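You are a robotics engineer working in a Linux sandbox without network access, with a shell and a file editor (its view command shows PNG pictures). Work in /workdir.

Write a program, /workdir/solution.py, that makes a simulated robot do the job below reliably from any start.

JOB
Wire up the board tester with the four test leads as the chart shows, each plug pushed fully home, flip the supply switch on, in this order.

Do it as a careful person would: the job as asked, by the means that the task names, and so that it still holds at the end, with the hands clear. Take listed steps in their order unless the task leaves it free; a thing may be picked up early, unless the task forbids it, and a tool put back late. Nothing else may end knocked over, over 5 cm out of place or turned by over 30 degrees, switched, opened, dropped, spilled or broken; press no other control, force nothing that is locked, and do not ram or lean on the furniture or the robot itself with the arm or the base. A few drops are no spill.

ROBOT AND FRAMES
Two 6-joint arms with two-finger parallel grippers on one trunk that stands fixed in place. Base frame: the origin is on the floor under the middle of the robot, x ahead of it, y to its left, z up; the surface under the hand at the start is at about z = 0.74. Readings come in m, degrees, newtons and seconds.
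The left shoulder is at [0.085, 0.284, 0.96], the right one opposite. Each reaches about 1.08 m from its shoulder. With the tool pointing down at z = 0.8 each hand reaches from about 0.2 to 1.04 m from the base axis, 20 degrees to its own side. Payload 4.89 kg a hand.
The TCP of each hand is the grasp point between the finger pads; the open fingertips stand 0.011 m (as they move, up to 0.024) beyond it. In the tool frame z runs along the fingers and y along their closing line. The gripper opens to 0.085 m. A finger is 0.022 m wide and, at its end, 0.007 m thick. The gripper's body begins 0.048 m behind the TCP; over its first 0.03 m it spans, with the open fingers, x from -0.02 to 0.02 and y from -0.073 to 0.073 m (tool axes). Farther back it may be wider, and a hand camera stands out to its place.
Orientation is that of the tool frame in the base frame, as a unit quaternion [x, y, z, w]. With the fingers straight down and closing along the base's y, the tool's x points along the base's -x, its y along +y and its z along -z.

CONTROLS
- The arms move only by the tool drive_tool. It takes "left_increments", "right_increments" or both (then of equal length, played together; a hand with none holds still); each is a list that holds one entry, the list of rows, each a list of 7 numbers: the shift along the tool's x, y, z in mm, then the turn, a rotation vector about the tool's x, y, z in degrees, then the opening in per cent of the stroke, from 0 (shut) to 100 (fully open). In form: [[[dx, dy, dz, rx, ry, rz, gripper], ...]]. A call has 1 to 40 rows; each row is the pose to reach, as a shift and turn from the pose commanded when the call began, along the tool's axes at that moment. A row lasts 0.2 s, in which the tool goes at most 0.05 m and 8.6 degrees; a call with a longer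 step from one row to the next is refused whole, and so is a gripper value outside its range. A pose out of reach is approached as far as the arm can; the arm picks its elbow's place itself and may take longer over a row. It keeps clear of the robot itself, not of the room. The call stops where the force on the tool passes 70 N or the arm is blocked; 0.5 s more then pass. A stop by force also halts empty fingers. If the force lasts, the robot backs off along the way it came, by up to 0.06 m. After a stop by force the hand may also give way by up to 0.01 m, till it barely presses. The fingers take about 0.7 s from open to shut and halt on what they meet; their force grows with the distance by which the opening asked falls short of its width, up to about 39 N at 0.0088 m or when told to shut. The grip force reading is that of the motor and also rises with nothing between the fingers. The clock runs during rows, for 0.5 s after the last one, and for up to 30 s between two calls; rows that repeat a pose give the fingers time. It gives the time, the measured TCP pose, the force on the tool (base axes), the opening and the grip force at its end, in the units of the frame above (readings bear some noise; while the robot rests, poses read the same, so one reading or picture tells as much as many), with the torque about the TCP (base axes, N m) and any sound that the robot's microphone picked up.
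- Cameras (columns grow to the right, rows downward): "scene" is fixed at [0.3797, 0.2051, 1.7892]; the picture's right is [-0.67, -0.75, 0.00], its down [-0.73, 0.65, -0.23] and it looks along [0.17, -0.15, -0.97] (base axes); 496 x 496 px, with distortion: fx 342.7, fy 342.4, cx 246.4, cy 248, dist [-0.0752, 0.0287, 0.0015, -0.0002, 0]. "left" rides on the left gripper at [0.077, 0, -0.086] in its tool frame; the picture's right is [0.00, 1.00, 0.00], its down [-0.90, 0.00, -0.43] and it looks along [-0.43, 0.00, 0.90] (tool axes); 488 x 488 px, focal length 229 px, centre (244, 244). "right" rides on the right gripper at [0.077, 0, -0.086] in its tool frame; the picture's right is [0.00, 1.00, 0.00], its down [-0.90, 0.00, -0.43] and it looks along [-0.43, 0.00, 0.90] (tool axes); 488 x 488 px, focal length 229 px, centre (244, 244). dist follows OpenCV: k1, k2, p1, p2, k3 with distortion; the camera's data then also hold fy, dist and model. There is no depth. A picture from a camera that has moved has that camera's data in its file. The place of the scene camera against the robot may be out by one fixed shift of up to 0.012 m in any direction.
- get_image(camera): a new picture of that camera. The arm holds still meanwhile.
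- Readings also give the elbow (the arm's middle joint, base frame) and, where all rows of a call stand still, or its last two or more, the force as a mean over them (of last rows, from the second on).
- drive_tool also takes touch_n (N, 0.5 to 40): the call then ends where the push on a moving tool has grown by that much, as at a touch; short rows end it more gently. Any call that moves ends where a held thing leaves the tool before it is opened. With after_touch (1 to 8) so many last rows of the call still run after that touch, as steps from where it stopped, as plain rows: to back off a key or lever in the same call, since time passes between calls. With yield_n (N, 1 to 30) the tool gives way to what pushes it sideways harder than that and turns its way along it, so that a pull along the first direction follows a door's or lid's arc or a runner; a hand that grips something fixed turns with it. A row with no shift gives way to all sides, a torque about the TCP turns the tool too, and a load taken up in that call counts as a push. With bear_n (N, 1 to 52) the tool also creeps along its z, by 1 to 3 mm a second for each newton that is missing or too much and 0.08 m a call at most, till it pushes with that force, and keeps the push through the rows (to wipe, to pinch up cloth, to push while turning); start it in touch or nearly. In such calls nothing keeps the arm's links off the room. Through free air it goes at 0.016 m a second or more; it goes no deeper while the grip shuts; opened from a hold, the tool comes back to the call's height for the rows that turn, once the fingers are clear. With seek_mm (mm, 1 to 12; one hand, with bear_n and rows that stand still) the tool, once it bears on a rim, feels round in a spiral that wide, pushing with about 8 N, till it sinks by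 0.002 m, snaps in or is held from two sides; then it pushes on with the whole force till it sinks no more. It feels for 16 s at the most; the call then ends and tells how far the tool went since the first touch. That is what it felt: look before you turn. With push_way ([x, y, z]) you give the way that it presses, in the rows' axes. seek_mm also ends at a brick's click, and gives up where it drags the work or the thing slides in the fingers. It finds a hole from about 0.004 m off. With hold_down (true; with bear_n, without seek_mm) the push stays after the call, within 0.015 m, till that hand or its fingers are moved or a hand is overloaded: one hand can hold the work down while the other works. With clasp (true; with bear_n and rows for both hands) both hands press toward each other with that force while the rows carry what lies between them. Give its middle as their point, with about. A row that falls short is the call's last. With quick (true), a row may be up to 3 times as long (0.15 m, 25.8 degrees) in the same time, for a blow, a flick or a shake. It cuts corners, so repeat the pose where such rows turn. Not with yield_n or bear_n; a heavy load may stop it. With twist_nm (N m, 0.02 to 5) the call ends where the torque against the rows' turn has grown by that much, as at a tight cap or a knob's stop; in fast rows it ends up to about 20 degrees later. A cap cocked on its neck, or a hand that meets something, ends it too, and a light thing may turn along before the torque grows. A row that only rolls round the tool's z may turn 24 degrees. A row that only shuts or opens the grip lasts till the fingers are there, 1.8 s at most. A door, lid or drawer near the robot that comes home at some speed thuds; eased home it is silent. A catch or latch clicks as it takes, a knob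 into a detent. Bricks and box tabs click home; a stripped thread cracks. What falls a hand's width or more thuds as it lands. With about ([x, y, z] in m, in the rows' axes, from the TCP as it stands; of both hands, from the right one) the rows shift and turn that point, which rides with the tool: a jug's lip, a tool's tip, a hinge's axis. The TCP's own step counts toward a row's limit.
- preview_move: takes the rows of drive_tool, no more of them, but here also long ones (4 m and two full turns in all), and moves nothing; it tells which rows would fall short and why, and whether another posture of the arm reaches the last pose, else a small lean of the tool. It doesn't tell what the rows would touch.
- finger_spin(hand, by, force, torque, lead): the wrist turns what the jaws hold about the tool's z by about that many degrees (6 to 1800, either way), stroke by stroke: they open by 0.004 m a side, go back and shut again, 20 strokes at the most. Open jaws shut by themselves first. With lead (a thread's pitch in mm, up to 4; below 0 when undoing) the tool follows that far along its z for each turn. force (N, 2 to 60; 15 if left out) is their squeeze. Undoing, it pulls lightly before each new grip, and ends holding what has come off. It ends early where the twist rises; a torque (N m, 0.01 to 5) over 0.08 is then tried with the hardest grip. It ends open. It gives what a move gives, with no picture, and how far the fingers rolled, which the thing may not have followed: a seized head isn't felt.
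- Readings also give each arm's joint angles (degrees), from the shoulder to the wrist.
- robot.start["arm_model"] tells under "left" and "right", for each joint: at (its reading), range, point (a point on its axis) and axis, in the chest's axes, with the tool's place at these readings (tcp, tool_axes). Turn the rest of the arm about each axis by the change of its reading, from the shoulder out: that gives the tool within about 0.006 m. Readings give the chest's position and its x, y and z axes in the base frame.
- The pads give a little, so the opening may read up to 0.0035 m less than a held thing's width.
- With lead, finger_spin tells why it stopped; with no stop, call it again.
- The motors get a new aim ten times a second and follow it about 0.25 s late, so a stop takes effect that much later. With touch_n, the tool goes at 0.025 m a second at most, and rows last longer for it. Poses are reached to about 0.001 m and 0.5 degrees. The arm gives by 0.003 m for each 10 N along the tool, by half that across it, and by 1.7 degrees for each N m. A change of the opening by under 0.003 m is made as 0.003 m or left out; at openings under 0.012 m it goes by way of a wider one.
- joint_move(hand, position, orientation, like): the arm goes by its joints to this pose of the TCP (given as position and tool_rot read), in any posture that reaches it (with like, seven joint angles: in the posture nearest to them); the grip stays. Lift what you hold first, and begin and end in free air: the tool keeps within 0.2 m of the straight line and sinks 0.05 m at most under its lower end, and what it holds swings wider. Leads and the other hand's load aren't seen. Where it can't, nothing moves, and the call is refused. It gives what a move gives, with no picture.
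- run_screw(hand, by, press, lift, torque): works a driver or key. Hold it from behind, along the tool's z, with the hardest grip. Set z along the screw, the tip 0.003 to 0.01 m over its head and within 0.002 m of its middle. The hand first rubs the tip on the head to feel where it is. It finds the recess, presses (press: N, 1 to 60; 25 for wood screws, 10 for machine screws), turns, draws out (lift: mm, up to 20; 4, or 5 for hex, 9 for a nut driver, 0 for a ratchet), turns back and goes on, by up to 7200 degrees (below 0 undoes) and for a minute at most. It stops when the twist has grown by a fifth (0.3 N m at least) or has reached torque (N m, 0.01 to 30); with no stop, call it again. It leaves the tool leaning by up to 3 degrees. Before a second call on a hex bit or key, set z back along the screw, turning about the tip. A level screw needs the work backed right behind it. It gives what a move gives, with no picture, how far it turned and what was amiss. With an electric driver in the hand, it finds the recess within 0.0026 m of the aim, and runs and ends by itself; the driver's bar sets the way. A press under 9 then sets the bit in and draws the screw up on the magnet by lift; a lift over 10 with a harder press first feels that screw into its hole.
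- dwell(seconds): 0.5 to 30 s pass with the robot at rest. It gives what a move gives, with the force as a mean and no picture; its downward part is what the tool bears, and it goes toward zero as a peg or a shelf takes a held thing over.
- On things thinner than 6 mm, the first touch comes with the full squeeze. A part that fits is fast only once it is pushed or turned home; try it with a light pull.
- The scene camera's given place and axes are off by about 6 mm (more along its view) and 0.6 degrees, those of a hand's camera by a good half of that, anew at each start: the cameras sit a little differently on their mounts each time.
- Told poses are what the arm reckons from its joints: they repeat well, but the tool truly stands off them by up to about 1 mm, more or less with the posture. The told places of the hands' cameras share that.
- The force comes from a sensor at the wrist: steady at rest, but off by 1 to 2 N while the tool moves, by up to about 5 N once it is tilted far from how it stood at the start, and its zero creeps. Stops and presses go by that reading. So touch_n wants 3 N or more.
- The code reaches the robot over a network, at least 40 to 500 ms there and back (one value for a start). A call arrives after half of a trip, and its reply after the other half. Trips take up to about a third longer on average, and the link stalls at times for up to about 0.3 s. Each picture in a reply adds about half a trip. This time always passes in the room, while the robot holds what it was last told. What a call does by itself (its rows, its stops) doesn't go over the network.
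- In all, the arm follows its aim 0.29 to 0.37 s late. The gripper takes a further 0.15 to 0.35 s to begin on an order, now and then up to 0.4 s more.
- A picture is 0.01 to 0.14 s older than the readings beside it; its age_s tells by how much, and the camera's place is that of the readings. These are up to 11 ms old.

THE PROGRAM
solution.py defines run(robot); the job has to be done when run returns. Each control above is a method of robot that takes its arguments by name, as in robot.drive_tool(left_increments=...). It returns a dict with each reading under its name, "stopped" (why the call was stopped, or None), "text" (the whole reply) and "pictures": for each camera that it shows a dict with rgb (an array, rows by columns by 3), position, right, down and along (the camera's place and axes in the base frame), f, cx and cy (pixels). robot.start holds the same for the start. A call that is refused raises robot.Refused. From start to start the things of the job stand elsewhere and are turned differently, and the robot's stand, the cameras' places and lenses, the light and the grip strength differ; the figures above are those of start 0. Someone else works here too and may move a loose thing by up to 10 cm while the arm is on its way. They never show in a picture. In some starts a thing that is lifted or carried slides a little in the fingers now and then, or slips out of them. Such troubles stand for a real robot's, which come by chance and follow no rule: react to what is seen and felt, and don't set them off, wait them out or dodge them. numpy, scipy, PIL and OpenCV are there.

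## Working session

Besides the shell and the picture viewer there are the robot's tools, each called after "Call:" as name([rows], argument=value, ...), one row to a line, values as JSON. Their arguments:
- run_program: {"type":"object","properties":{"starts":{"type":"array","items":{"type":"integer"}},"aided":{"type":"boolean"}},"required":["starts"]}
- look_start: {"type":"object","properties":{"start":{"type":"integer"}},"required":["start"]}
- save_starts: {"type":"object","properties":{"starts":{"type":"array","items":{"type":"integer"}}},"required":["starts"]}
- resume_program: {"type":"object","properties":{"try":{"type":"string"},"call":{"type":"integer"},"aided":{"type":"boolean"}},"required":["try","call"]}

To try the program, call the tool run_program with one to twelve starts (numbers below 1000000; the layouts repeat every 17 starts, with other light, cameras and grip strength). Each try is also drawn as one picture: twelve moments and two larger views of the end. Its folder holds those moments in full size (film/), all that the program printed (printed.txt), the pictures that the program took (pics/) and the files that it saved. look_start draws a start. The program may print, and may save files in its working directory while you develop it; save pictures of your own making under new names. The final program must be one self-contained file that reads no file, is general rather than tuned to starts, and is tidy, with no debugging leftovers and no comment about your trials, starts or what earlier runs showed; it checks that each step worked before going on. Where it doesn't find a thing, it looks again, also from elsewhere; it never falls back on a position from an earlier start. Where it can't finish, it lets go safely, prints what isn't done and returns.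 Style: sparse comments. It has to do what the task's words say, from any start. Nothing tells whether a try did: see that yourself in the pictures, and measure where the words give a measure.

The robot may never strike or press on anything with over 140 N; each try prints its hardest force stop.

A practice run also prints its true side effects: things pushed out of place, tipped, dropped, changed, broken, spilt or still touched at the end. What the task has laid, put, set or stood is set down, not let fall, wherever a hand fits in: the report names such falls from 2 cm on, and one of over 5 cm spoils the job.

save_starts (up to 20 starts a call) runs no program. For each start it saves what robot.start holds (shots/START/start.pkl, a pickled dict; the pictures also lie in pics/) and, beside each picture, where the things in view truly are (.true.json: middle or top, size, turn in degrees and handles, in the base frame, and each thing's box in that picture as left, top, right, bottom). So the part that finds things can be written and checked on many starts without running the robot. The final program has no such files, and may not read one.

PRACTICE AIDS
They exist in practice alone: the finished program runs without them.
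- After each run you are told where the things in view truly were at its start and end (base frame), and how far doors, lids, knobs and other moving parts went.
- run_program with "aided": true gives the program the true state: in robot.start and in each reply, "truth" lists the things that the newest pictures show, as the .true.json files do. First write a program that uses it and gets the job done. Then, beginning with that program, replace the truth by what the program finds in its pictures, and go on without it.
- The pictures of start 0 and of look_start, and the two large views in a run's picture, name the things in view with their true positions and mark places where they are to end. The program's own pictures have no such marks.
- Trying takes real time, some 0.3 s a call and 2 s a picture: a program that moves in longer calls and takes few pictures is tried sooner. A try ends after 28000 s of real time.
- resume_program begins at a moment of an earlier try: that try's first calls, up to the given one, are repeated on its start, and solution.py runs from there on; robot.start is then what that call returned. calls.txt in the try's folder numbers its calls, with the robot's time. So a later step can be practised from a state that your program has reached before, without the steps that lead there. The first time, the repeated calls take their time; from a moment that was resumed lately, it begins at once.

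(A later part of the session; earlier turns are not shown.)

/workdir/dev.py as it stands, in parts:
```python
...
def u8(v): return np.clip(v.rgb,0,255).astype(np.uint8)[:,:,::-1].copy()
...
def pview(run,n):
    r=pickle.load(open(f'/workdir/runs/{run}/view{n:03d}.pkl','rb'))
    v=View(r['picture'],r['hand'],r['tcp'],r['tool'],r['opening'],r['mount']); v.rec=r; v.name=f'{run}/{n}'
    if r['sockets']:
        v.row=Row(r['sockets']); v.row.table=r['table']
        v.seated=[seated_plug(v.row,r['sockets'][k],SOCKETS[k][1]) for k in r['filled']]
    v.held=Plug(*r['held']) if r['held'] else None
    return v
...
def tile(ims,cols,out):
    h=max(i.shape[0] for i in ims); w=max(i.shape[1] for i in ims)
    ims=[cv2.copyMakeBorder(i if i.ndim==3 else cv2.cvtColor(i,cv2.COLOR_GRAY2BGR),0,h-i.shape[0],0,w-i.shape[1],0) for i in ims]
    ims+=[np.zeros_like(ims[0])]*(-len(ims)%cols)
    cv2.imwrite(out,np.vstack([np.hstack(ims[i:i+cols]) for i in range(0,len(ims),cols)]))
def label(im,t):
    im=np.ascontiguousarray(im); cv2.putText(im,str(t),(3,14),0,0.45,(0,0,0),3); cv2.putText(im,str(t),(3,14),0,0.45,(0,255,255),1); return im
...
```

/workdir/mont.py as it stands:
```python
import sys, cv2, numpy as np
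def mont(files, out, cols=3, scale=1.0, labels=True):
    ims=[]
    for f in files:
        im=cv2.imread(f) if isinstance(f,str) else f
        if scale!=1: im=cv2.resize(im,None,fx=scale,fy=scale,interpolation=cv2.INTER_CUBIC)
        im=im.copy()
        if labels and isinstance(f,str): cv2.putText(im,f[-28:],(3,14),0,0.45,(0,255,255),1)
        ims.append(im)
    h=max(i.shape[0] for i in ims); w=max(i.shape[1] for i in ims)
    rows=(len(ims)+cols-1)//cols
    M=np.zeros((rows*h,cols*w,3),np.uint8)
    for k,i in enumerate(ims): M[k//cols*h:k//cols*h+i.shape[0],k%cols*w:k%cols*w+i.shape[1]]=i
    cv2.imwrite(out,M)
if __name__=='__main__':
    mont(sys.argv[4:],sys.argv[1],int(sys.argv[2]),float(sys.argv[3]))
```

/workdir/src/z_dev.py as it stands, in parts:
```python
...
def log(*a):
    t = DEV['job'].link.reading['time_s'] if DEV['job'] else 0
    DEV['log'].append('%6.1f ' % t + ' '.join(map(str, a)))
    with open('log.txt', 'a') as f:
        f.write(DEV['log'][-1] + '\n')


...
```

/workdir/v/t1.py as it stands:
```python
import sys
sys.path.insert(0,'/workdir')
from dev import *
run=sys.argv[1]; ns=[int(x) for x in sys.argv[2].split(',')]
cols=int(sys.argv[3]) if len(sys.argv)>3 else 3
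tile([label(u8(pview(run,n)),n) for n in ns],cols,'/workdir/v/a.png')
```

View /workdir/v/a.png

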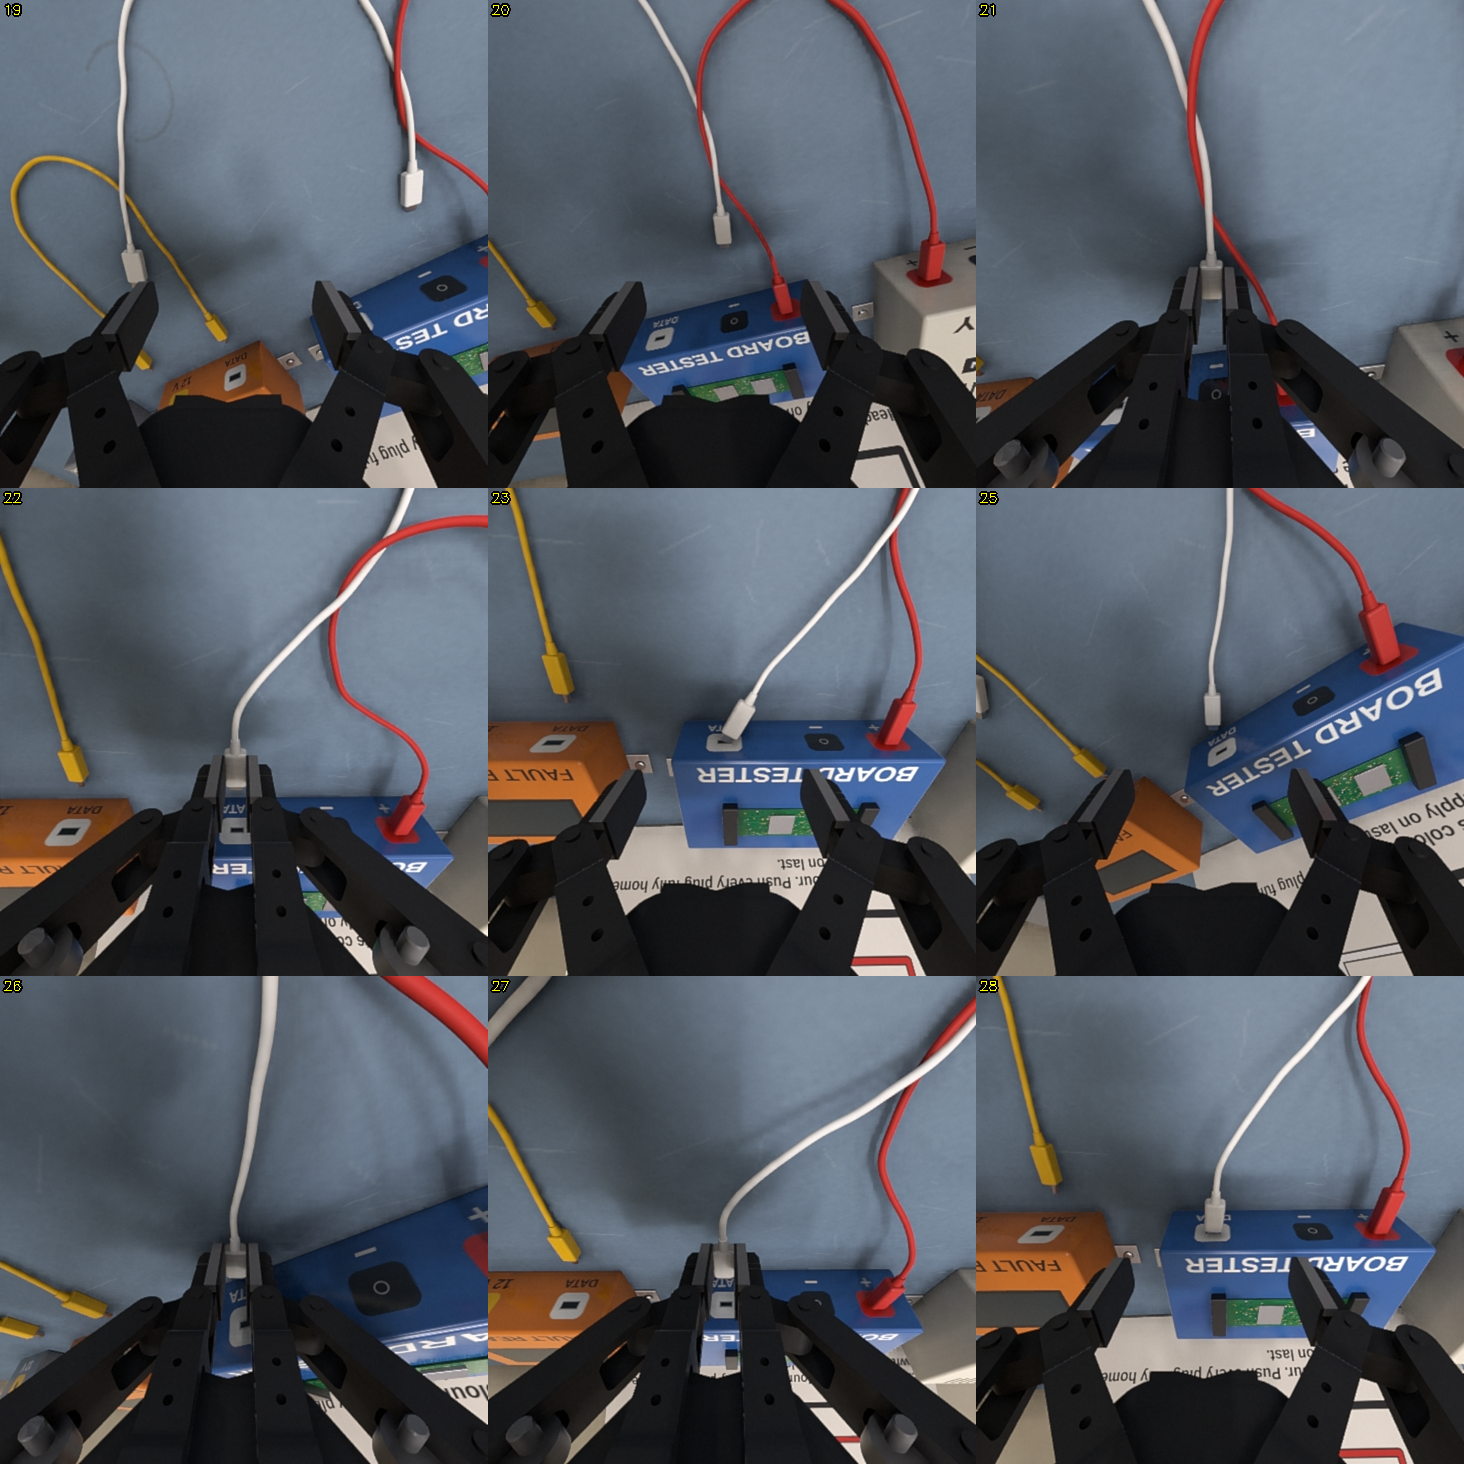

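```bash
cd /workdir; for d in runs/006_* runs/007_*; do [ $d = runs/007_start1 ] && continue; echo == $d; awk '/ plug /&&!/view/{p=($0~/usb_c/)} /seated|knob/{p=0} p' $d/log.txt | grep -v -e 'down\|slid\|off centre\|front' | cut -c1-125; done
```

```text
== runs/006_start0
 139.6 plug tester data right usb_c [0.634 0.01  0.744] -40 q 1.0
 143.7   view 25 plug [633.9   8.8 744.1] [-39.  -0.   0.] q 1.0 grip cost 0.0 in tool [-3.5 -0.  20.2] lean 0 open 23 
 153.1   shut 0.0128 38.7 [ 0.  -0.3  0.6]
 153.1   held [ 0.1 -0.2  0. ] [ 0.  0. -0.] 0.56 in tool [-4.  -0.2 21. ]
 157.7   held [0.3 0.1 0. ] [-0.  0.  0.] 0.59 in tool [-4.3 -0.1 21. ]
 157.7   held [3.6 0.1 0.9] [ 0.   0.3 -0. ] 0.68 in tool [-7.6 -0.1 20.1]
 157.7   socket seen [-0.  -0.9  0.5] 0.97
 163.4   probe    [4.3 0.2 0.6] [0.  0.1 0.3] [-0.2  0.5 -0.1] 0.0128 
 166.2   press 16 [6.1 0.6 0.6] [ 0.  -0.2  0.2] [-2.6 -0.9 -0.3] 0.0128 
 168.8     off aim right [-4.6  0.3 -1.3] [-22.7  -2.6   5.5]
 168.8   press 28 [6.3 0.5 0.5] [ 0.1 -1.1  0. ] [-22.7  -2.6   5.5] 0.0128 
 171.7     heard: snap
 171.7     off aim right [-1.9  0.2 -1.3] [-37.1  -5.1   7.4]
 171.7   press 40 [11.6  0.3 -0.9] [ 0.1 -2.1 -0.2] [-37.1  -5.1   7.4] 0.0128 
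 173.0     off aim right [ 2.9 -0.1  0. ] [-19.6   0.1   0.3]
 173.0   HOME     [11.6  0.3 -0.9] [ 0.1 -2.1  0. ] [-19.6   0.1   0.3] 0.0128 
 177.7     off aim right [ 3.1 -1.2  2.6] [ 0.2  0.4 -0.5]
 181.8     off aim right [-2.   1.2 -1.8] [0.4 0.3 0.2]
== runs/006_start13
 139.5 plug tester data right usb_c [0.726 0.03  0.744] -23 q 1.0
 143.7     off aim right [-0.7  1.9  1.2] [-0.5 -0.2  0.6]
 143.7   view 34 plug [725.9  30.  744.1] [-23.8  -0.    0. ] q 1.0 grip cost 0.0 in tool [-3.8  0.  22.1] lean 8 open 23 
 152.3   shut 0.0131 35.8 [0.3 0.1 0.9]
 152.3   held [0.4 0.2 0. ] [-0.   0.1 -0. ] 0.87 in tool [-4.2  0.2 23.3]
 156.2   held [0.3 0.  0. ] [-0.  0.  0.] 0.67 in tool [-4.5  0.2 23.4]
 156.2   held [-3.7 -0.   1.8] [-0.  10.4  0. ] 0.88 in tool [-0.8  0.1 21.1]
 156.2   socket seen [-0.  -0.  -0.1] 0.98
 160.2   probe    [-2.5  0.2  0.7] [ 0.  -0.1 -0.1] [-0.6 -0.7  0.1] 0.0127 
 175.1   seek     [-0.   0.3  4.9] [ 0.2 -0.9  0.4] [-1.4 -0.5  0.1] 0.0127  it sank and bears again, or is held from two sid
 175.1   FAILED tester data 0.0127
 217.0 plug tester data right usb_c [ 0.739 -0.007  0.744] -25 q 0.97
 222.9   view 41 plug [748.2  -4.6 744.1] [ 9.3 -0.   0.1] q 1.0 grip cost 0.0 in tool [-3.8  0.  21.6] lean 8 open 23 
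 231.7   shut 0.0127 35.4 [-0.1  0.1  0.5]
 231.7   held [-0.3  0.2  0. ] [-0.   0.1  0. ] 0.8 in tool [-3.6  0.2 22.6]
 235.2   held [ 0.2 -0.2  0. ] [ 0.  0. -0.] 0.8 in tool [-3.8  0.1 22.6]
 235.2   socket seen [0. 0. 0.] 0.98
 239.4   probe    [1. 0. 0.] [ 0.  -0.1  0. ] [-1.  -0.2 -0.1] 0.0127 
 256.8     off aim right [ 2.6 -2.9  0.7] [-3.2 13.7 -3.9]
 256.8   seek     [ 3.2 -0.  -0.4] [ 0.9 -0.2  0.9] [-3.2 13.7 -3.9] 0.0131 
 258.9   press 16 [ 3.2 -0.2 -0.5] [ 0.8 -1.1  0.8] [-1.2  0.2  0.4] 0.0131 
 262.0     heard: snap
 262.0     off aim right [-3.3  1.1 -1.6] [-24.8  -3.1   5.9]
 262.0   press 28 [ 6.9  0.2 -0.6] [ 0.6 -2.2  0.4] [-24.8  -3.1   5.9] 0.0127 
 263.1   HOME     [ 6.9  0.1 -0.5] [ 0.5 -2.2  0.7] [-9.9  1.3 -1.3] 0.0127 
== runs/006_start3
 172.2 plug tester data right usb_c [ 0.582 -0.066  0.743] 16 q 0.97
 175.7     off aim right [-1.6  1.1 -1.3] [-0.4  0.4  0.7]
 175.7   view 28 plug [581.8 -64.9 743.5] [16.3  0.1 -0. ] q 1.0 grip cost 0.0 in tool [-3.5 -0.  20. ] lean 0 open 23 
 184.0   shut 0.0129 41.5 [ 0.  -0.1  0.6]
 184.0   held [-0.1  0.   0. ] [-0.  0.  0.] 0.5 in tool [-3.6  0.  21. ]
 187.6   held [0. 0. 0.] [ 0. -0.  0.] 0.0 in tool [-3.7  0.  21. ]
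 187.6   held [2.2 0.1 1.4] [-0.   3.9 -0. ] 0.7 in tool [-6.   0.1 19.7]
 187.6   socket seen [-0.  -0.1 -0.2] 0.98
 192.4   probe    [3.8 0.  1. ] [ 0.2 -0.1 -0.2] [-0.7 -0.2  0.1] 0.0129 
 194.9     heard: snap
 194.9     off aim right [-2.2  0.1 -0.6] [-10.6  -0.9   2.9]
 194.9   press 16 [8.7 0.1 1.1] [ 0.2 -0.2  0. ] [-10.6  -0.9   2.9] 0.0129 
 196.0   HOME     [8.7 0.1 1.1] [ 0.3 -0.   0.1] [-6.   1.1  2. ] 0.0129 
== runs/006_start7
 100.1 plug tester data right usb_c [ 0.735 -0.026  0.744] 27 q 1.0
 104.1   view 19 plug [736.6 -26.6 743.6] [26. -0.  0.] q 1.0 grip cost 0.0 in tool [-3.5  0.  20.1] lean 0 open 23 
 113.4   shut 0.0128 37.2 [-0.3  0.1  0.4]
 113.4   held [-0.6 -0.4  0. ] [0. 0. 0.] 0.88 in tool [-3.2 -0.4 21.2]
 117.7   held [0. 0. 0.] [ 0. -0.  0.] 0.0 in tool [-3.2 -0.4 21.2]
 117.7   held [3.9 0.4 0.8] [-0.   0.3 -0. ] 0.61 in tool [-7.1 -0.1 20.3]
 117.7   socket seen [-0.  -0.4  0.5] 0.99
 123.6   probe    [6.3 0.2 0.7] [-0.2  0.1  0.1] [-0.8 -0.6 -0.1] 0.0128 
 125.9     heard: snap
 125.9   press 16 [9.1 0.3 0.6] [-0.2 -0.3 -0. ] [-8.9 -1.2  1.2] 0.0128 
 127.1   HOME     [9.  0.5 0.5] [-0.2  0.   0.1] [-1.2 -1.  -0.5] 0.0128 
== runs/007_start11
 129.2 plug tester data right usb_c [ 0.693 -0.137  0.744] 0 q 1.0
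 133.1   view 22 plug [ 691.6 -137.1  743.9] 0 q 0.98 cost 0.00 in tool [-4.5 -0.  20. ] lean 0 open 23   tried 0
 142.2   shut 0.0129 31.8 [ 0.3 -0.3  0. ]
 146.8   socket seen [-0.  -0.7 -0.7] 0.94 table 740.3
 151.3   probe    [ 0.1  1.4 -0.2] [0.2 0.3 0.2] [-0.5  0.2 -0.4] 0.0129 
 152.2    step    [ 0.1  1.3 -0.2] [ 0.2 -0.   0.1] [-7.8 -1.2  1.1] 0.0129 
 153.2    step    [1.2 1.  0. ] [ 0.2 -0.3  0.1] [-11.4  -1.6   1.3] 0.0129 
 161.9   seek     [2.5 0.3 0.1] [ 0.5 -0.7  1.9] [-0.5 -0.4 -0.8] 0.0129  it sank and bears again, or is held from two sides;
 162.9    step    [2.5 0.3 0.1] [ 0.5 -1.   1.8] [-6.8 -0.5  1.2] 0.0129 
 163.8    step    [2.5 0.4 0. ] [ 0.4 -1.3  1.8] [-11.2  -1.8   2.2] 0.0129 
 164.8     heard: snap
 164.8    step    [ 5.1  0.6 -0.2] [ 0.4 -1.3  1.8] [-11.1  -1.1   1.3] 0.0129 
 165.9   HOME     [ 5.6  0.5 -0.1] [ 0.4 -1.2  1.9] [-0.6  0.3 -0.7] 0.0129 
== runs/007_start12
 222.0 plug tester data right usb_c [0.667 0.025 0.744] 42 q 1.0
 225.4     off aim right [4.2 6.6 0.3] [-0.3 -0.4 -0.4]
 232.0   view 27 plug [664.3  25.9 744.2] 57 q 1.0 cost 0.28 in tool [-2.5  0.  20.2] lean 0 open 19   tried 0
 242.7   shut 0.0127 41.2 [-0.2  0.1  0.3]
 249.3   socket seen [ 0.   0.1 -0.3] 0.97 table 740.4
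 254.8   probe    [ 1.3 -0.1  0.2] [-0.1 -0.2 -0. ] [-0.1 -0.3 -0.4] 0.0127 
 256.1    step    [ 1.4 -0.2  0.3] [-0.2 -0.4 -0.1] [-4.8 -1.2  0.8] 0.0127 
 257.4    step    [ 1.8 -0.1  0.3] [-0.1 -0.4 -0.1] [-10.4  -0.3   1.7] 0.0127 
 276.5   seek     [3.3 0.2 0.4] [ 0.3 -0.7  1.3] [-6.4  9.7 -0.4] 0.0127 
 277.8    step    [3.4 0.2 0.5] [ 0.3 -0.9  1.1] [-13.1   7.8   1.1] 0.0127 
 279.1    step    [3.4 0.2 0.4] [ 0.3 -1.1  1.3] [-16.8   6.8   2.6] 0.0127 
 280.4    step    [ 4.1 -0.   0.2] [ 0.1 -1.5  1. ] [-22.6   4.    4. ] 0.0127 
 281.7     heard: snap
 281.7    step    [ 6.6 -0.  -0.1] [-0.1 -1.4  0.9] [-21.3   3.4   1.8] 0.0127 
 283.1   HOME     [ 6.6  0.  -0.1] [ 0.2 -1.7  1.8] [-11.7   9.    1. ] 0.0127 
== runs/007_start13
 155.1 plug tester data right usb_c [0.726 0.031 0.744] -23 q 1.0
 159.7   view 34 plug [726.   30.6 743.8] -24 q 1.0 cost 0.00 in tool [-4.7 -0.  22.7] lean 8 open 23   tried 0
 167.7     off aim right [1.  0.5 1.9] [ 0.2 -0.2  1.5]
 169.1   shut 0.0127 35.9 [-0.8 -1.1  3.8]
 173.7   socket seen [-0.   0.1  0.1] 0.97 table 739.9
 178.3   probe    [ 1.2 -0.1 -1. ] [-0.5  0.1 -0.1] [-1.   0.  -0.7] 0.0127 
 179.3    step    [ 1.1 -0.1 -1.1] [-0.4 -0.3 -0.1] [-6.7 -0.6  1. ] 0.0127 
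 180.2    step    [ 1.7  0.1 -0.8] [-0.5 -0.6 -0.1] [-11.9  -0.6   1.8] 0.0127 
 189.7   seek     [ 1.7 -0.4 -0.7] [-0.5 -1.3 -0.2] [-1.3  0.   0.9] 0.0127  it sank and bears again, or is held from two sid
 190.6    step    [ 1.7 -0.3 -0.9] [-0.5 -1.5 -0.3] [-6.6 -0.8  2.1] 0.0127 
 191.6    step    [ 1.7 -0.4 -0.9] [-0.6 -2.  -0.3] [-14.1  -1.7   2.7] 0.0127 
 192.5    step    [ 3.1  0.2 -0.9] [-0.6 -2.1 -0.3] [-14.6  -1.4   2.5] 0.0127 
 193.4    step    [ 3.2  0.3 -0.9] [-0.5 -2.3 -0.3] [-20.6  -1.7   3.2] 0.0127 
 194.4     heard: snap
 194.4    step    [ 6.7  0.1 -1.2] [-0.5 -2.1 -0.2] [-15.3   0.2   1.5] 0.0127 
 195.5   HOME     [ 6.8  0.2 -1.2] [-0.4 -2.1 -0.2] [-0.9 -0.3  2.6] 0.0127 
== runs/007_start15
 151.4 plug tester data right usb_c [ 0.771 -0.097  0.744] 24 q 1.0
 156.0   view 22 plug [771.1 -97.1 743.6] 25 q 1.0 cost 0.00 in tool [-4.5 -0.  20.5] lean 0 open 23   tried 0
 166.4     off aim right [ 1.9 -0.5  0.6] [ 0.7 -0.1  1.7]
 167.9   shut 0.0127 30.1 [0.4 0.  1.8]
 173.1   socket seen [ 0.   0.5 -0.2] 0.98 table 739.3
 178.7   probe    [ 1.7  0.4 -1. ] [0.3 0.  0.2] [0.1 0.2 1. ] 0.0127 
 180.1    step    [ 1.7  0.4 -1. ] [ 0.2 -0.4  0.1] [-7.1 -0.7  2.8] 0.0127 
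 181.2    step    [ 2.2  0.4 -1.1] [ 0.3 -0.6  0.1] [-9.4 -1.3  2.6] 0.0127 
 200.2   seek     [ 3.9 -0.2 -1.1] [ 1.1 -0.9  0.9] [-7.1  9.4  4.8] 0.0127 
 201.4    step    [ 3.9 -0.2 -1.2] [ 1.  -1.3  0.8] [-14.1   6.7   6.2] 0.0127 
 202.6    step    [ 4.  -0.2 -1.1] [ 0.9 -1.7  0.6] [-19.4   4.4   5.5] 0.0127 
 203.8     heard: snap
 203.8    step    [ 7.4 -0.3 -1.2] [ 0.8 -1.4  0.7] [-14.6   5.3   5.1] 0.0127 
 205.2   HOME     [ 7.3 -0.2 -1.2] [ 1.  -2.1  1.5] [-14.4   8.7   7. ] 0.0127 
== runs/007_start2
 294.4 plug tester data right usb_c [0.672 0.043 0.744] 38 q 0.85
 299.0   view 47 plug [671.1  40.4 744. ] 46 q 1.0 cost 0.00 in tool [-4.7  0.  22.9] lean 8 open 23   tried 0
 307.6   shut 0.0132 36.1 [ 0.5 -0.7  1. ]
 313.1   socket seen [-0.  -0.8  0.6] 0.96 table 740.8
 317.7   probe    [ 1.3  0.6 -0.5] [-0.1 -0.2  0.1] [-0.5 -0.2 -0.7] 0.0132 
 318.6    step    [ 1.4  0.6 -0.6] [ 0.  -0.5  0. ] [-6.  -0.4  1. ] 0.0127 
 319.5    step    [ 1.5  0.6 -0.5] [-0.1 -0.6  0. ] [-9.9 -1.6  1.3] 0.0127 
 335.8   seek     [ 3.7  0.4 -0.2] [-0.6 -0.8 -0.1] [-0.6 -0.9  0.7] 0.0127  it sank and bears again, or is held from two sid
 336.7    step    [ 3.7  0.3 -0.3] [-0.6 -1.2 -0.2] [-5.3 -3.   1.9] 0.0127 
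 337.6    step    [ 3.7  0.4 -0.3] [-0.6 -1.5 -0.2] [-13.2  -3.8   2.7] 0.0127 
 338.6    step    [ 3.7  0.3 -0.3] [-0.6 -1.8 -0.2] [-16.5  -3.    3.2] 0.0127 
 339.5     heard: snap
 339.5    step    [ 6.4  0.3 -0.5] [-0.4 -1.8 -0.1] [-14.   -1.8   1. ] 0.0127 
 340.8   HOME     [ 6.5  0.4 -0.4] [-0.3 -1.8 -0.1] [-0.5 -0.4 -0.3] 0.0127 
== runs/007_start6
 229.5 plug tester data right usb_c [ 0.701 -0.059  0.744] 38 q 0.94
 234.1   view 28 plug [701.  -59.2 744.3] 38 q 1.0 cost 0.00 in tool [-4.5 -0.  19.8] lean 0 open 23   tried 0
 244.0   shut 0.0128 41.9 [-0.3  0.4 -0.1]
 249.4   socket seen [-0.  -0.  -0.1] 0.97 table 740.4
 254.6   probe    [ 1.6 -0.1 -0.1] [ 0.3 -0.1  0.1] [ 0.8  0.6 -0.1] 0.0128 
 255.7    step    [ 1.5 -0.1 -0.2] [ 0.3 -0.4  0. ] [-6.7 -0.6  1.5] 0.0128 
 256.8    step    [ 1.9 -0.1 -0.2] [ 0.3 -0.6  0.1] [-10.    0.2   1.8] 0.0128 
 275.5   seek     [ 3.3 -0.  -0.6] [ 0.5 -0.9 -1.8] [-8.1  5.8  2.4] 0.0128 
 276.6    step    [ 3.4 -0.1 -0.5] [ 0.4 -1.1 -1.9] [-13.6   3.6   2.7] 0.0128 
 277.7     heard: snap
 277.7    step    [ 5.8  0.  -0.4] [ 0.4 -1.1 -1.9] [-12.6   3.5   1.6] 0.0128 
 279.0   HOME     [ 6.8  0.2 -0.6] [ 0.6 -1.6 -3.5] [-11.7   5.8   0.8] 0.0128 
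== runs/007_start8
 195.7 plug tester data right usb_c [ 0.563 -0.009  0.744] -35 q 1.0
 200.1   not there
 282.3 plug tester data right usb_c [0.644 0.033 0.744] -26 q 0.83
 287.1   view 33 plug [646.1  31.3 743.9] -18 q 0.98 cost 1.19 in tool [-4.7  0.  21.3] lean 4 open 23 HIGH  tried 0
 295.3   shut 0.0132 34.6 [ 0.4 -1.   0.3]
 301.3   FAILED tester data 0.0127
 310.4     off aim right [ 2.8  4.  -0.3] [ 0.9 -0.8 -0.6]
 312.4 plug tester data right usb_c [ 0.611 -0.051  0.757] 0 q 0.98
 319.6   view 37 plug [618.7 -45.7 743.9] -31 q 0.98 cost 0.99 in tool [-2.5 -0.  20.2] lean 0 open 23 HIGH  tried 0
 327.6   shut 0.0132 34.9 [ 0.2 -0.2  0.3]
 333.0   socket seen [-0.  -0.6 -0.5] 0.98 table 740.3
 337.6   probe    [-0.9 -0.   0.1] [0.2 0.3 0.3] [ 0.6 -0.3  1.8] 0.0127 
 338.8    step    [0.2 0.6 0.4] [ 0.2 -0.   0.3] [-3.  -1.   1.4] 0.0127 
 340.0    step    [0.9 0.4 0.3] [ 0.3 -0.   0.3] [-5.5  0.1  3.4] 0.0127 
 341.2    step    [1.4 0.4 0.3] [ 0.2 -0.3  0.2] [-8.1 -1.3  2.2] 0.0127 
 342.3    step    [2.3 0.8 0.4] [ 0.3 -0.5  0.3] [-11.9  -0.7   3.3] 0.0127 
 361.2   seek     [3.3 0.7 0.2] [ 1.3 -0.5  1.9] [-2.6 13.3 -7.1] 0.0127 
 362.4    step    [3.3 0.5 0.2] [ 1.3 -0.8  2. ] [-8.4 13.7 -5.7] 0.0127 
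 363.7    step    [3.4 0.5 0.2] [ 1.4 -1.   1.8] [-15.1  12.2  -2.2] 0.0127 
 364.8    step    [3.4 0.5 0.1] [ 1.3 -1.6  1.7] [-23.    7.4   0.2] 0.0132 
 366.0    step    [3.3 0.1 0.1] [ 1.2 -1.9  1.6] [-28.5   5.    3.4] 0.0132 
 367.1    step    [ 4.8  0.1 -0.1] [ 1.2 -2.   1.4] [-29.3   3.3   2.1] 0.0132 
 368.3    step    [ 5.4  0.1 -0.3] [ 1.2 -2.2  1.3] [-32.1   3.3   2.7] 0.0132 
 369.4     heard: snap
 369.4    step    [6.2 0.2 0.1] [ 1.  -2.1  1.4] [-34.    4.1  -1.3] 0.0132 
 371.2   HOME     [ 6.1  0.2 -0.3] [ 1.9 -1.8  2.7] [-8.4 17.1 -6.7] 0.0132 
```

```bash
cd /workdir; python3 v/t1.py 007_start1 29,30,33,34,49,51,54,60,57; for d in runs/007_*; do awk -v d=$d '/ plug /&&!/view/{k=$0; sub(/.*(left|right) /,"",k); sub(/ .*/,"",k)} /shut/{g=$4} / probe /{s=$0; sub(/.*probe +\[ */,"",s); sub(/ .*/,"",s); pd=s; f=0; sk=""} / seek /{sk="SEEK"} /heard: snap/{printf "%s %s probe %s lastF %s lastD %s grip %s %s", d,k,pd,f,ld,g,sk} / step /{s=$0; sub(/.*\] \[ */,"",s); sub(/ .*/,"",s); f=s; s=$0; sub(/.*step +\[ */,"",s); sub(/ .*/,"",s); ld=s} / HOME /{s=$0; sub(/.*HOME +\[ */,"",s); sub(/ .*/,"",s); print " home " s}' $d/log.txt; done | sed 's/runs.007_//' | sort -k2,2 -s | column -t
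```

```text
bash: column: command not found
```

View /workdir/v/a.png

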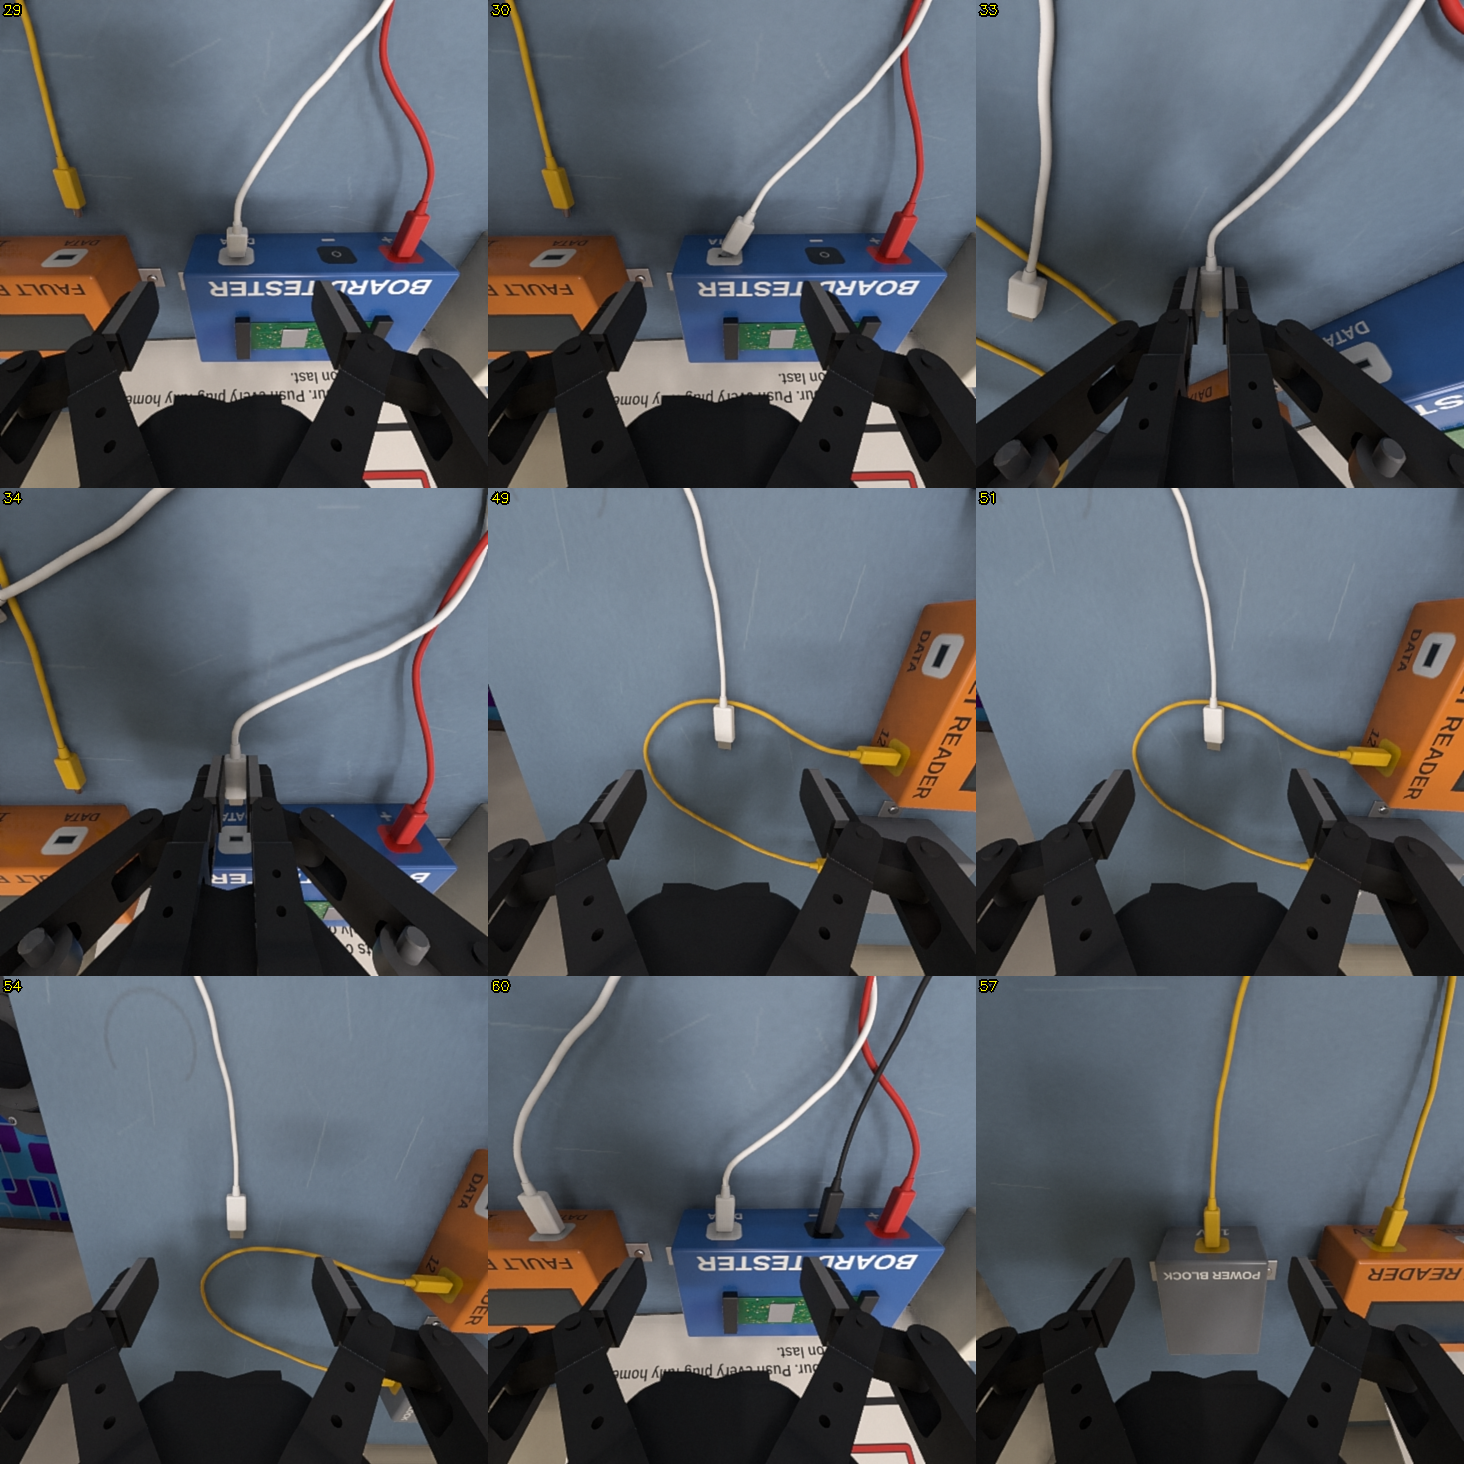

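```bash
cd /workdir; cat > t_ins.py <<'E'
import sys,re,glob
from collections import defaultdict
T=defaultdict(list)
for d in sorted(sum([glob.glob(f'runs/{a}*') for a in sys.argv[1:]],[])):
    for l in open(d+'/log.txt'):
        m=re.match(r'\s*[\d.]+ plug .* (left|right) (\w+)',l)
        if m: k=m.group(2); f=ld=0; sk=''; hi=''
        A=[[float(x) for x in a.split()] for a in re.findall(r'\[([-\d. ]+)\]',l)]
        if 'HIGH' in l: hi='H'
        if ' shut ' in l: g=l.split()[3]; w=l.split()[2]
        if ' probe ' in l: pd=A[0][0]
        if ' seek ' in l: sk='S'
        if 'snap' in l and 'heard:' in l: F,D=f,ld
        if ' step ' in l: f=-A[2][0]; ld=A[0][0]
        if ' HOME ' in l: T[k].append(f"{d.split('start')[1]}:{sk}{hi} p{pd} F{F:.0f}/g{float(g):.0f} d{D} h{A[0][0]}")
for k,v in T.items(): print(k,' | '.join(v))
E
python3 t_ins.py 007; grep -h "seated?" runs/007_*/log.txt | awk '{$1="";$2=""; n=NF; k=$3$4; if(n==8)k=k $5; a[k]=a[k] " " $(n-1) "/" $n} END{for(k in a) print k, a[k]}'
```

```text
red 1: p5.0 F21/g39 d11.5 h15.5 | 1: p7.2 F12/g39 d14.5 h16.3 | 11: p4.6 F16/g32 d11.4 h15.0 | 11: p9.5 F16/g32 d11.3 h14.7 | 12: p9.9 F13/g41 d13.7 h16.2 | 12: p7.4 F17/g41 d12.1 h15.1 | 13: p4.9 F22/g36 d11.3 h15.0 | 13: p10.0 F14/g36 d11.6 h14.1 | 15: p9.9 F13/g30 d13.8 h15.1 | 15: p9.2 F16/g30 d13.7 h15.7 | 2: p9.6 F13/g36 d13.4 h15.8 | 2: p10.1 F10/g36 d12.5 h15.1 | 6: p6.9 F11/g42 d14.3 h16.0 | 6: p7.2 F14/g42 d14.4 h16.1 | 8: p4.9 F20/g35 d11.4 h15.6 | 8: p5.8 F19/g34 d12.3 h16.3
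usb_c 1:S p1.6 F30/g39 d3.9 h7.9 | 11:S p0.1 F11/g32 d2.5 h5.6 | 12:S p1.3 F23/g41 d4.1 h6.6 | 13:S p1.2 F21/g36 d3.2 h6.8 | 15:S p1.7 F19/g30 d4.0 h7.3 | 2:S p1.3 F16/g36 d3.7 h6.5 | 6:S p1.6 F14/g42 d3.4 h6.8 | 8:SH p-0.9 F32/g35 d5.4 h6.1
yellow 1: p3.1 F21/g38 d6.2 h9.9 | 1: p3.3 F15/g39 d8.3 h10.3 | 11: p5.9 F11/g32 d7.6 h10.6 | 11: p3.6 F16/g32 d7.8 h10.5 | 12: p4.8 F10/g41 d7.0 h9.3 | 12: p2.7 F15/g41 d7.5 h9.3 | 13: p2.8 F22/g36 d5.8 h9.1 | 13: p3.1 F20/g36 d8.2 h10.2 | 15: p3.4 F16/g29 d6.1 h9.5 | 15: p6.7 F9/g30 d9.8 h11.7 | 2: p3.1 F20/g36 d6.3 h9.9 | 2: p3.0 F16/g35 d8.1 h9.4 | 6: p2.9 F17/g42 d7.1 h9.1 | 6: p4.1 F12/g42 d5.3 h8.0 | 8: p0.9 F15/g35 d6.7 h9.0 | 8: p4.6 F9/g35 d8.2 h9.6
black 1: p5.1 F15/g39 d12.6 h15.6 | 1: p5.9 F18/g39 d11.6 h14.6 | 11: p10.4 F10/g33 d12.5 h14.8 | 11: p4.2 F21/g32 d10.5 h14.4 | 12: p10.7 F8/g41 d13.4 h15.6 | 12: p5.3 F16/g41 d13.7 h15.2 | 13: p10.0 F10/g36 d12.7 h14.8 | 13: p6.1 F16/g36 d14.0 h15.8 | 15: p5.3 F18/g30 d11.7 h15.5 | 15:H p6.1 F12/g30 d13.8 h15.4 | 2: p10.9 F8/g36 d13.8 h15.4 | 2: p9.7 F15/g36 d13.3 h15.0 | 6: p5.0 F22/g42 d11.6 h15.6 | 6: p4.7 F16/g42 d12.5 h15.2 | 8: p5.2 F20/g35 d11.3 h14.9 | 8: p9.4 F11/g34 d13.9 h15.1
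usb_a 1: p2.1 F14/g39 d5.2 h8.0 | 11: p3.4 F10/g32 d6.2 h8.3 | 12:S p2.3 F20/g41 d4.9 h8.9 | 13: p2.8 F9/g36 d7.0 h8.7 | 15:S p1.4 F16/g30 d6.3 h8.9 | 2: p2.4 F9/g36 d6.8 h8.6 | 6: p1.6 F8/g42 d6.3 h9.1 | 8: p-0.2 F10/g36 d5.9 h8.4
reader12V  -0.1/0.69 0.3/0.73 0.3/0.71 -1.0/0.69 -0.2/0.7 -0.2/0.72 0.5/0.72 0.8/0.7
supply+  0.4/0.63 -3.6/0.66 0.1/0.65 0.6/0.66 0.5/0.65 -3.3/0.7 -3.4/0.67 0.1/0.66
supply-  1.6/0.74 -3.6/0.77 -3.7/0.74 1.2/0.74 0.3/0.71 -3.4/0.77 -2.4/0.81 -3.6/0.79
readerdata  0.7/1.0 1.3/0.97 2.4/0.84 0.2/1.0 -0.0/0.98 0.7/1.0 1.2/0.97 1.3/0.98
block12V  -4.0/0.71 -0.5/0.7 -1.5/0.7 0.4/0.72 -0.4/0.72 -1.3/0.7 -0.1/0.72 -3.6/0.82
tester+  -1.2/0.58 -0.5/0.58 0.9/0.58 0.9/0.59 -0.6/0.58 -0.9/0.58 0.4/0.59 -0.4/0.59
testerdata  4.5/0.06 2.7/0.87 1.7/0.51 5.2/0.1 2.2/1.0 1.6/0.84 0.6/0.69 1.2/0.89 0.7/0.94 0.7/0.88 0.9/0.9 2.1/1.0
tester-  0.9/0.71 -3.2/0.72 -3.9/0.68 -4.1/0.75 1.1/0.66 -3.6/0.73 -4.3/0.74 1.1/0.7
```

```bash
cd /workdir; grep -v ' step \|down\|front\|off centre\|socket seen\|heard\|HOME' runs/007_start15/log.txt | cut -c1-150 | tail -n +4; echo; grep -n -B12 -A12 FAILED runs/007_start8/log.txt | cut -c1-150
```

```text
  35.3 plug supply + left red [0.774 0.201 0.745] 27 q 1.0
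  37.6   view 13 plug [773.8 200.5 745.1] 27 q 1.0 cost 0.00 in tool [-5.  -0.  18.4] lean 0 open 21   tried 0
  47.9   shut 0.0108 29.7 [0.  0.9 1.2]
  53.3   slid 0.38 0.81
  60.3   probe    [ 9.9  0.1 -0.2] [-0.1 -0.3  0.1] [ 1.2  0.2 -1.1] 0.0108 
  69.1 plug supply - left black [0.783 0.36  0.745] 29 q 1.0
  73.7   view 16 plug [781.9 360.2 745.1] 30 q 0.99 cost 0.00 in tool [-5.   0.  19.1] lean 0 open 21   tried 0
  83.9   shut 0.0108 29.8 [-0.9  0.2  0.8]
  90.3   slid -0.22 0.84
  96.5   probe    [ 5.3  0.1 -0.7] [ 0.2 -0.2  0.1] [-0.5  0.5 -0.2] 0.0108 
 107.5 plug tester + left red [0.819 0.111 0.745] 27 q 0.97
 111.8   view 19 plug [819.  111.9 745.1] 27 q 1.0 cost 0.00 in tool [-5.   0.  19.3] lean 0 open 21   tried 0
 121.9   shut 0.0108 29.9 [-0.3  0.   0.8]
 128.0   slid 0.04 0.82
 134.9   probe    [ 9.2 -0.2 -0.8] [0.2 0.1 0. ] [-1.1  0.1  0. ] 0.0108 
 151.4 plug tester data right usb_c [ 0.771 -0.097  0.744] 24 q 1.0
 156.0   view 22 plug [771.1 -97.1 743.6] 25 q 1.0 cost 0.00 in tool [-4.5 -0.  20.5] lean 0 open 23   tried 0
 166.4     off aim right [ 1.9 -0.5  0.6] [ 0.7 -0.1  1.7]
 167.9   shut 0.0127 30.1 [0.4 0.  1.8]
 173.1   slid 0.06 0.48
 178.7   probe    [ 1.7  0.4 -1. ] [0.3 0.  0.2] [0.1 0.2 1. ] 0.0127 
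 200.2   seek     [ 3.9 -0.2 -1.1] [ 1.1 -0.9  0.9] [-7.1  9.4  4.8] 0.0127 
 209.2 plug reader data right usb_a [ 0.81  -0.189  0.744] 25 q 0.96
 212.2     off aim right [ 4.7 -6.  -1.9] [ 0.8  0.  -0.8]
 215.0   view 25 plug [ 810.3 -188.9  744.1] 23 q 1.0 cost 0.00 in tool [-4.  -0.  18.8] lean 0 open 26   tried 0
 225.0   shut 0.016 29.8 [ 1.1 -0.9  1. ]
 230.8   slid 0.14 0.67
 236.1   probe    [1.4 0.2 0.2] [0.1 0.  0.1] [0.1 0.3 0.1] 0.016 
 257.4   seek     [ 3.9  0.  -0.1] [ 0.1 -0.9  1.9] [-5.9  7.9 -0.6] 0.016 
 266.9 plug block 12 V right yellow [ 0.836 -0.425  0.745] -8 q 1.0
 270.0     off aim right [ 4.2 -6.2  1. ] [0.9 0.4 0. ]
 273.2   view 28 plug [ 835.5 -424.8  745.1] -7 q 0.96 cost 0.00 in tool [-3.   0.  17.9] lean 0 open 21   tried 0
 283.0   shut 0.0108 29.3 [0.7 0.7 0.4]
 288.6   slid 0.12 0.66
 294.2   probe    [ 3.4 -0.1  0.5] [-0.1  0.1 -0.2] [ 0.  -0.8  0.1] 0.0108 
 303.0 plug reader 12 V right yellow [ 0.848 -0.326  0.745] -7 q 1.0
 306.5   view 31 plug [ 849.6 -326.   745.1] -7 q 1.0 cost 0.10 in tool [-7.3  0.  19.4] lean 4 open 21   tried 0
 316.7   shut 0.0112 29.7 [-0.1 -0.7  1.1]
 323.1   slid 0.87 0.75
 329.4   probe    [6.7 0.2 0. ] [ 0.   0.  -0.1] [0.4 0.2 0.9] 0.0108 
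 343.4 plug tester - left black [0.832 0.273 0.745] 35 q 0.76
 347.7   view 34 plug [831.8 273.1 745.1] 34 q 0.99 NOGRIP  tried 0
 347.7 plug tester - left black [0.832 0.273 0.745] 34 q 0.99
 350.2   view 35 plug [831.9 273.4 745.1] 34 q 1.0 NOGRIP  tried 1
 350.2   tug [0.76  0.215 0.764] 0.8 [-0.9 -0.3  0. ]
 360.9   shut 0.0024 29.7 [-1.   0.4  0. ]
 369.2 plug tester - left black [0.832 0.273 0.745] 34 q 1.0
 373.6   not there
 373.6 plug tester - left black [0.779 0.252 0.745] 44 q 0.87
 376.1   view 37 plug [778.4 252.1 745.2] 44 q 0.87 cost 0.99 in tool [-3.3  0.  19. ] lean 4 open 21 HIGH  tried 0
 383.4 plug tester - left black [0.778 0.252 0.745] 44 q 0.87
 386.8   view 38 plug [779.5 252.3 745.2] 46 q 0.9 cost 0.92 in tool [ 0.6  0.  18.7] lean 4 open 21 HIGH  tried 1
 394.6   shut 0.0108 30.2 [-0.8 -0.3  0.6]
 402.4   slid -0.63 0.66
 408.5   probe    [6.1 0.2 0.4] [ 0.3  0.2 -0. ] [ 0.   1.5 -0.3] 0.0108 
 430.5   seated? block 12 V 41 -0.4 0.72
 433.8   seated? reader 12 V 42 -0.2 0.7
 436.4   seated? reader data 43 -0.0 0.98
 439.8   seated? tester data 44 0.7 0.94
 450.3   seated? tester - 45 1.1 0.66
 452.8   seated? tester + 46 -0.6 0.58
 455.9   seated? supply + 47 0.5 0.65
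 458.4   seated? supply - 48 0.3 0.71
 461.2   knob blobs [[48, 144, 25, 15, 339]]
 461.2 knob [0.9357 0.2469 0.8166]
 470.0   beside [-0.4 -0.4 -2.1]
 478.8   pushed [ -0.6 -19.3  -1.7] [ 0.6  4.4 -0.8]
 482.8   knob blobs [[48, 128, 25, 17, 359]]
 482.8   knob moved [  0.3 -14.6   0. ]

111- 272.0    step    [ 3.8  0.3 -0.5] [-0.1 -0.6 -0. ] [-10.5  -0.6   1.3] 0.0161 
112- 274.5    step    [ 3.9  0.3 -0.4] [-0.4 -0.9 -0.2] [-5.6 -2.8  2.6] 0.0161 
113- 275.7    step    [ 3.9  0.3 -0.5] [-0.4 -1.1 -0.1] [-11.   -1.8   3.9] 0.0161 
114- 276.8    step    [ 5.9  0.4 -0.6] [-0.2 -1.4 -0.2] [-10.4  -2.4   1.8] 0.0161 
115- 278.0     heard: snap
116- 278.0    step    [ 7.9  0.2 -0.7] [-0.2 -1.3 -0.1] [-10.5   0.    1.4] 0.0161 
117- 279.4   HOME     [ 8.4  0.3 -0.6] [-0.2 -1.4 -0.1] [-0.1 -3.2  1.9] 0.0161 
118- 282.3 plug tester data right usb_c [0.644 0.033 0.744] -26 q 0.83
119- 287.1   view 33 plug [646.1  31.3 743.9] -18 q 0.98 cost 1.19 in tool [-4.7  0.  21.3] lean 4 open 23 HIGH  tried 0
120- 293.8   down False 4.6 xy [-0.6  1.2]
121- 295.3   shut 0.0132 34.6 [ 0.4 -1.   0.3]
122- 301.3   slid -0.35 0.1
123: 301.3   FAILED tester data 0.0127
124- 310.4     off aim right [ 2.8  4.  -0.3] [ 0.9 -0.8 -0.6]
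125- 312.4 plug tester data right usb_c [ 0.611 -0.051  0.757] 0 q 0.98
126- 319.6   view 37 plug [618.7 -45.7 743.9] -31 q 0.98 cost 0.99 in tool [-2.5 -0.  20.2] lean 0 open 23 HIGH  tried 0
127- 326.1   down False 4.4 xy [-0.   0.2]
128- 327.6   shut 0.0132 34.9 [ 0.2 -0.2  0.3]
129- 333.0   slid -0.12 0.71
130- 333.0   off centre -0.05 0.64
131- 333.0   socket seen [-0.  -0.6 -0.5] 0.98 table 740.3
132- 335.4   front    [-5.1  0.4 -0.7] [0.3 0.1 0.3] [-0.4 -0.4 -0.4] 0.0127 
133- 337.6   probe    [-0.9 -0.   0.1] [0.2 0.3 0.3] [ 0.6 -0.3  1.8] 0.0127 
134- 338.8    step    [0.2 0.6 0.4] [ 0.2 -0.   0.3] [-3.  -1.   1.4] 0.0127 
135- 340.0    step    [0.9 0.4 0.3] [ 0.3 -0.   0.3] [-5.5  0.1  3.4] 0.0127 
```

```bash
cd /workdir; python3 - <<'E'
from dev import *
ims=[label(u8(pview('007_start8',n)),n) for n in (33,34,35,37,38,39)]
ims+=[label(u8(pview('007_start15',n)),'s15 %d'%n) for n in (34,37,45)]
tile(ims,3,'v/a.png')
E
ls runs/007_start15 | grep -v view; ls runs/007_start15/film
```

```text
calls.txt
film
film.png
log.txt
pics
printed.txt
solution.py
00_0s.png
01_35s.png
02_53s.png
03_81s.png
04_109s.png
05_137s.png
06_165s.png
07_212s.png
08_273s.png
09_343s.png
10_402s.png
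11_488s.png
```

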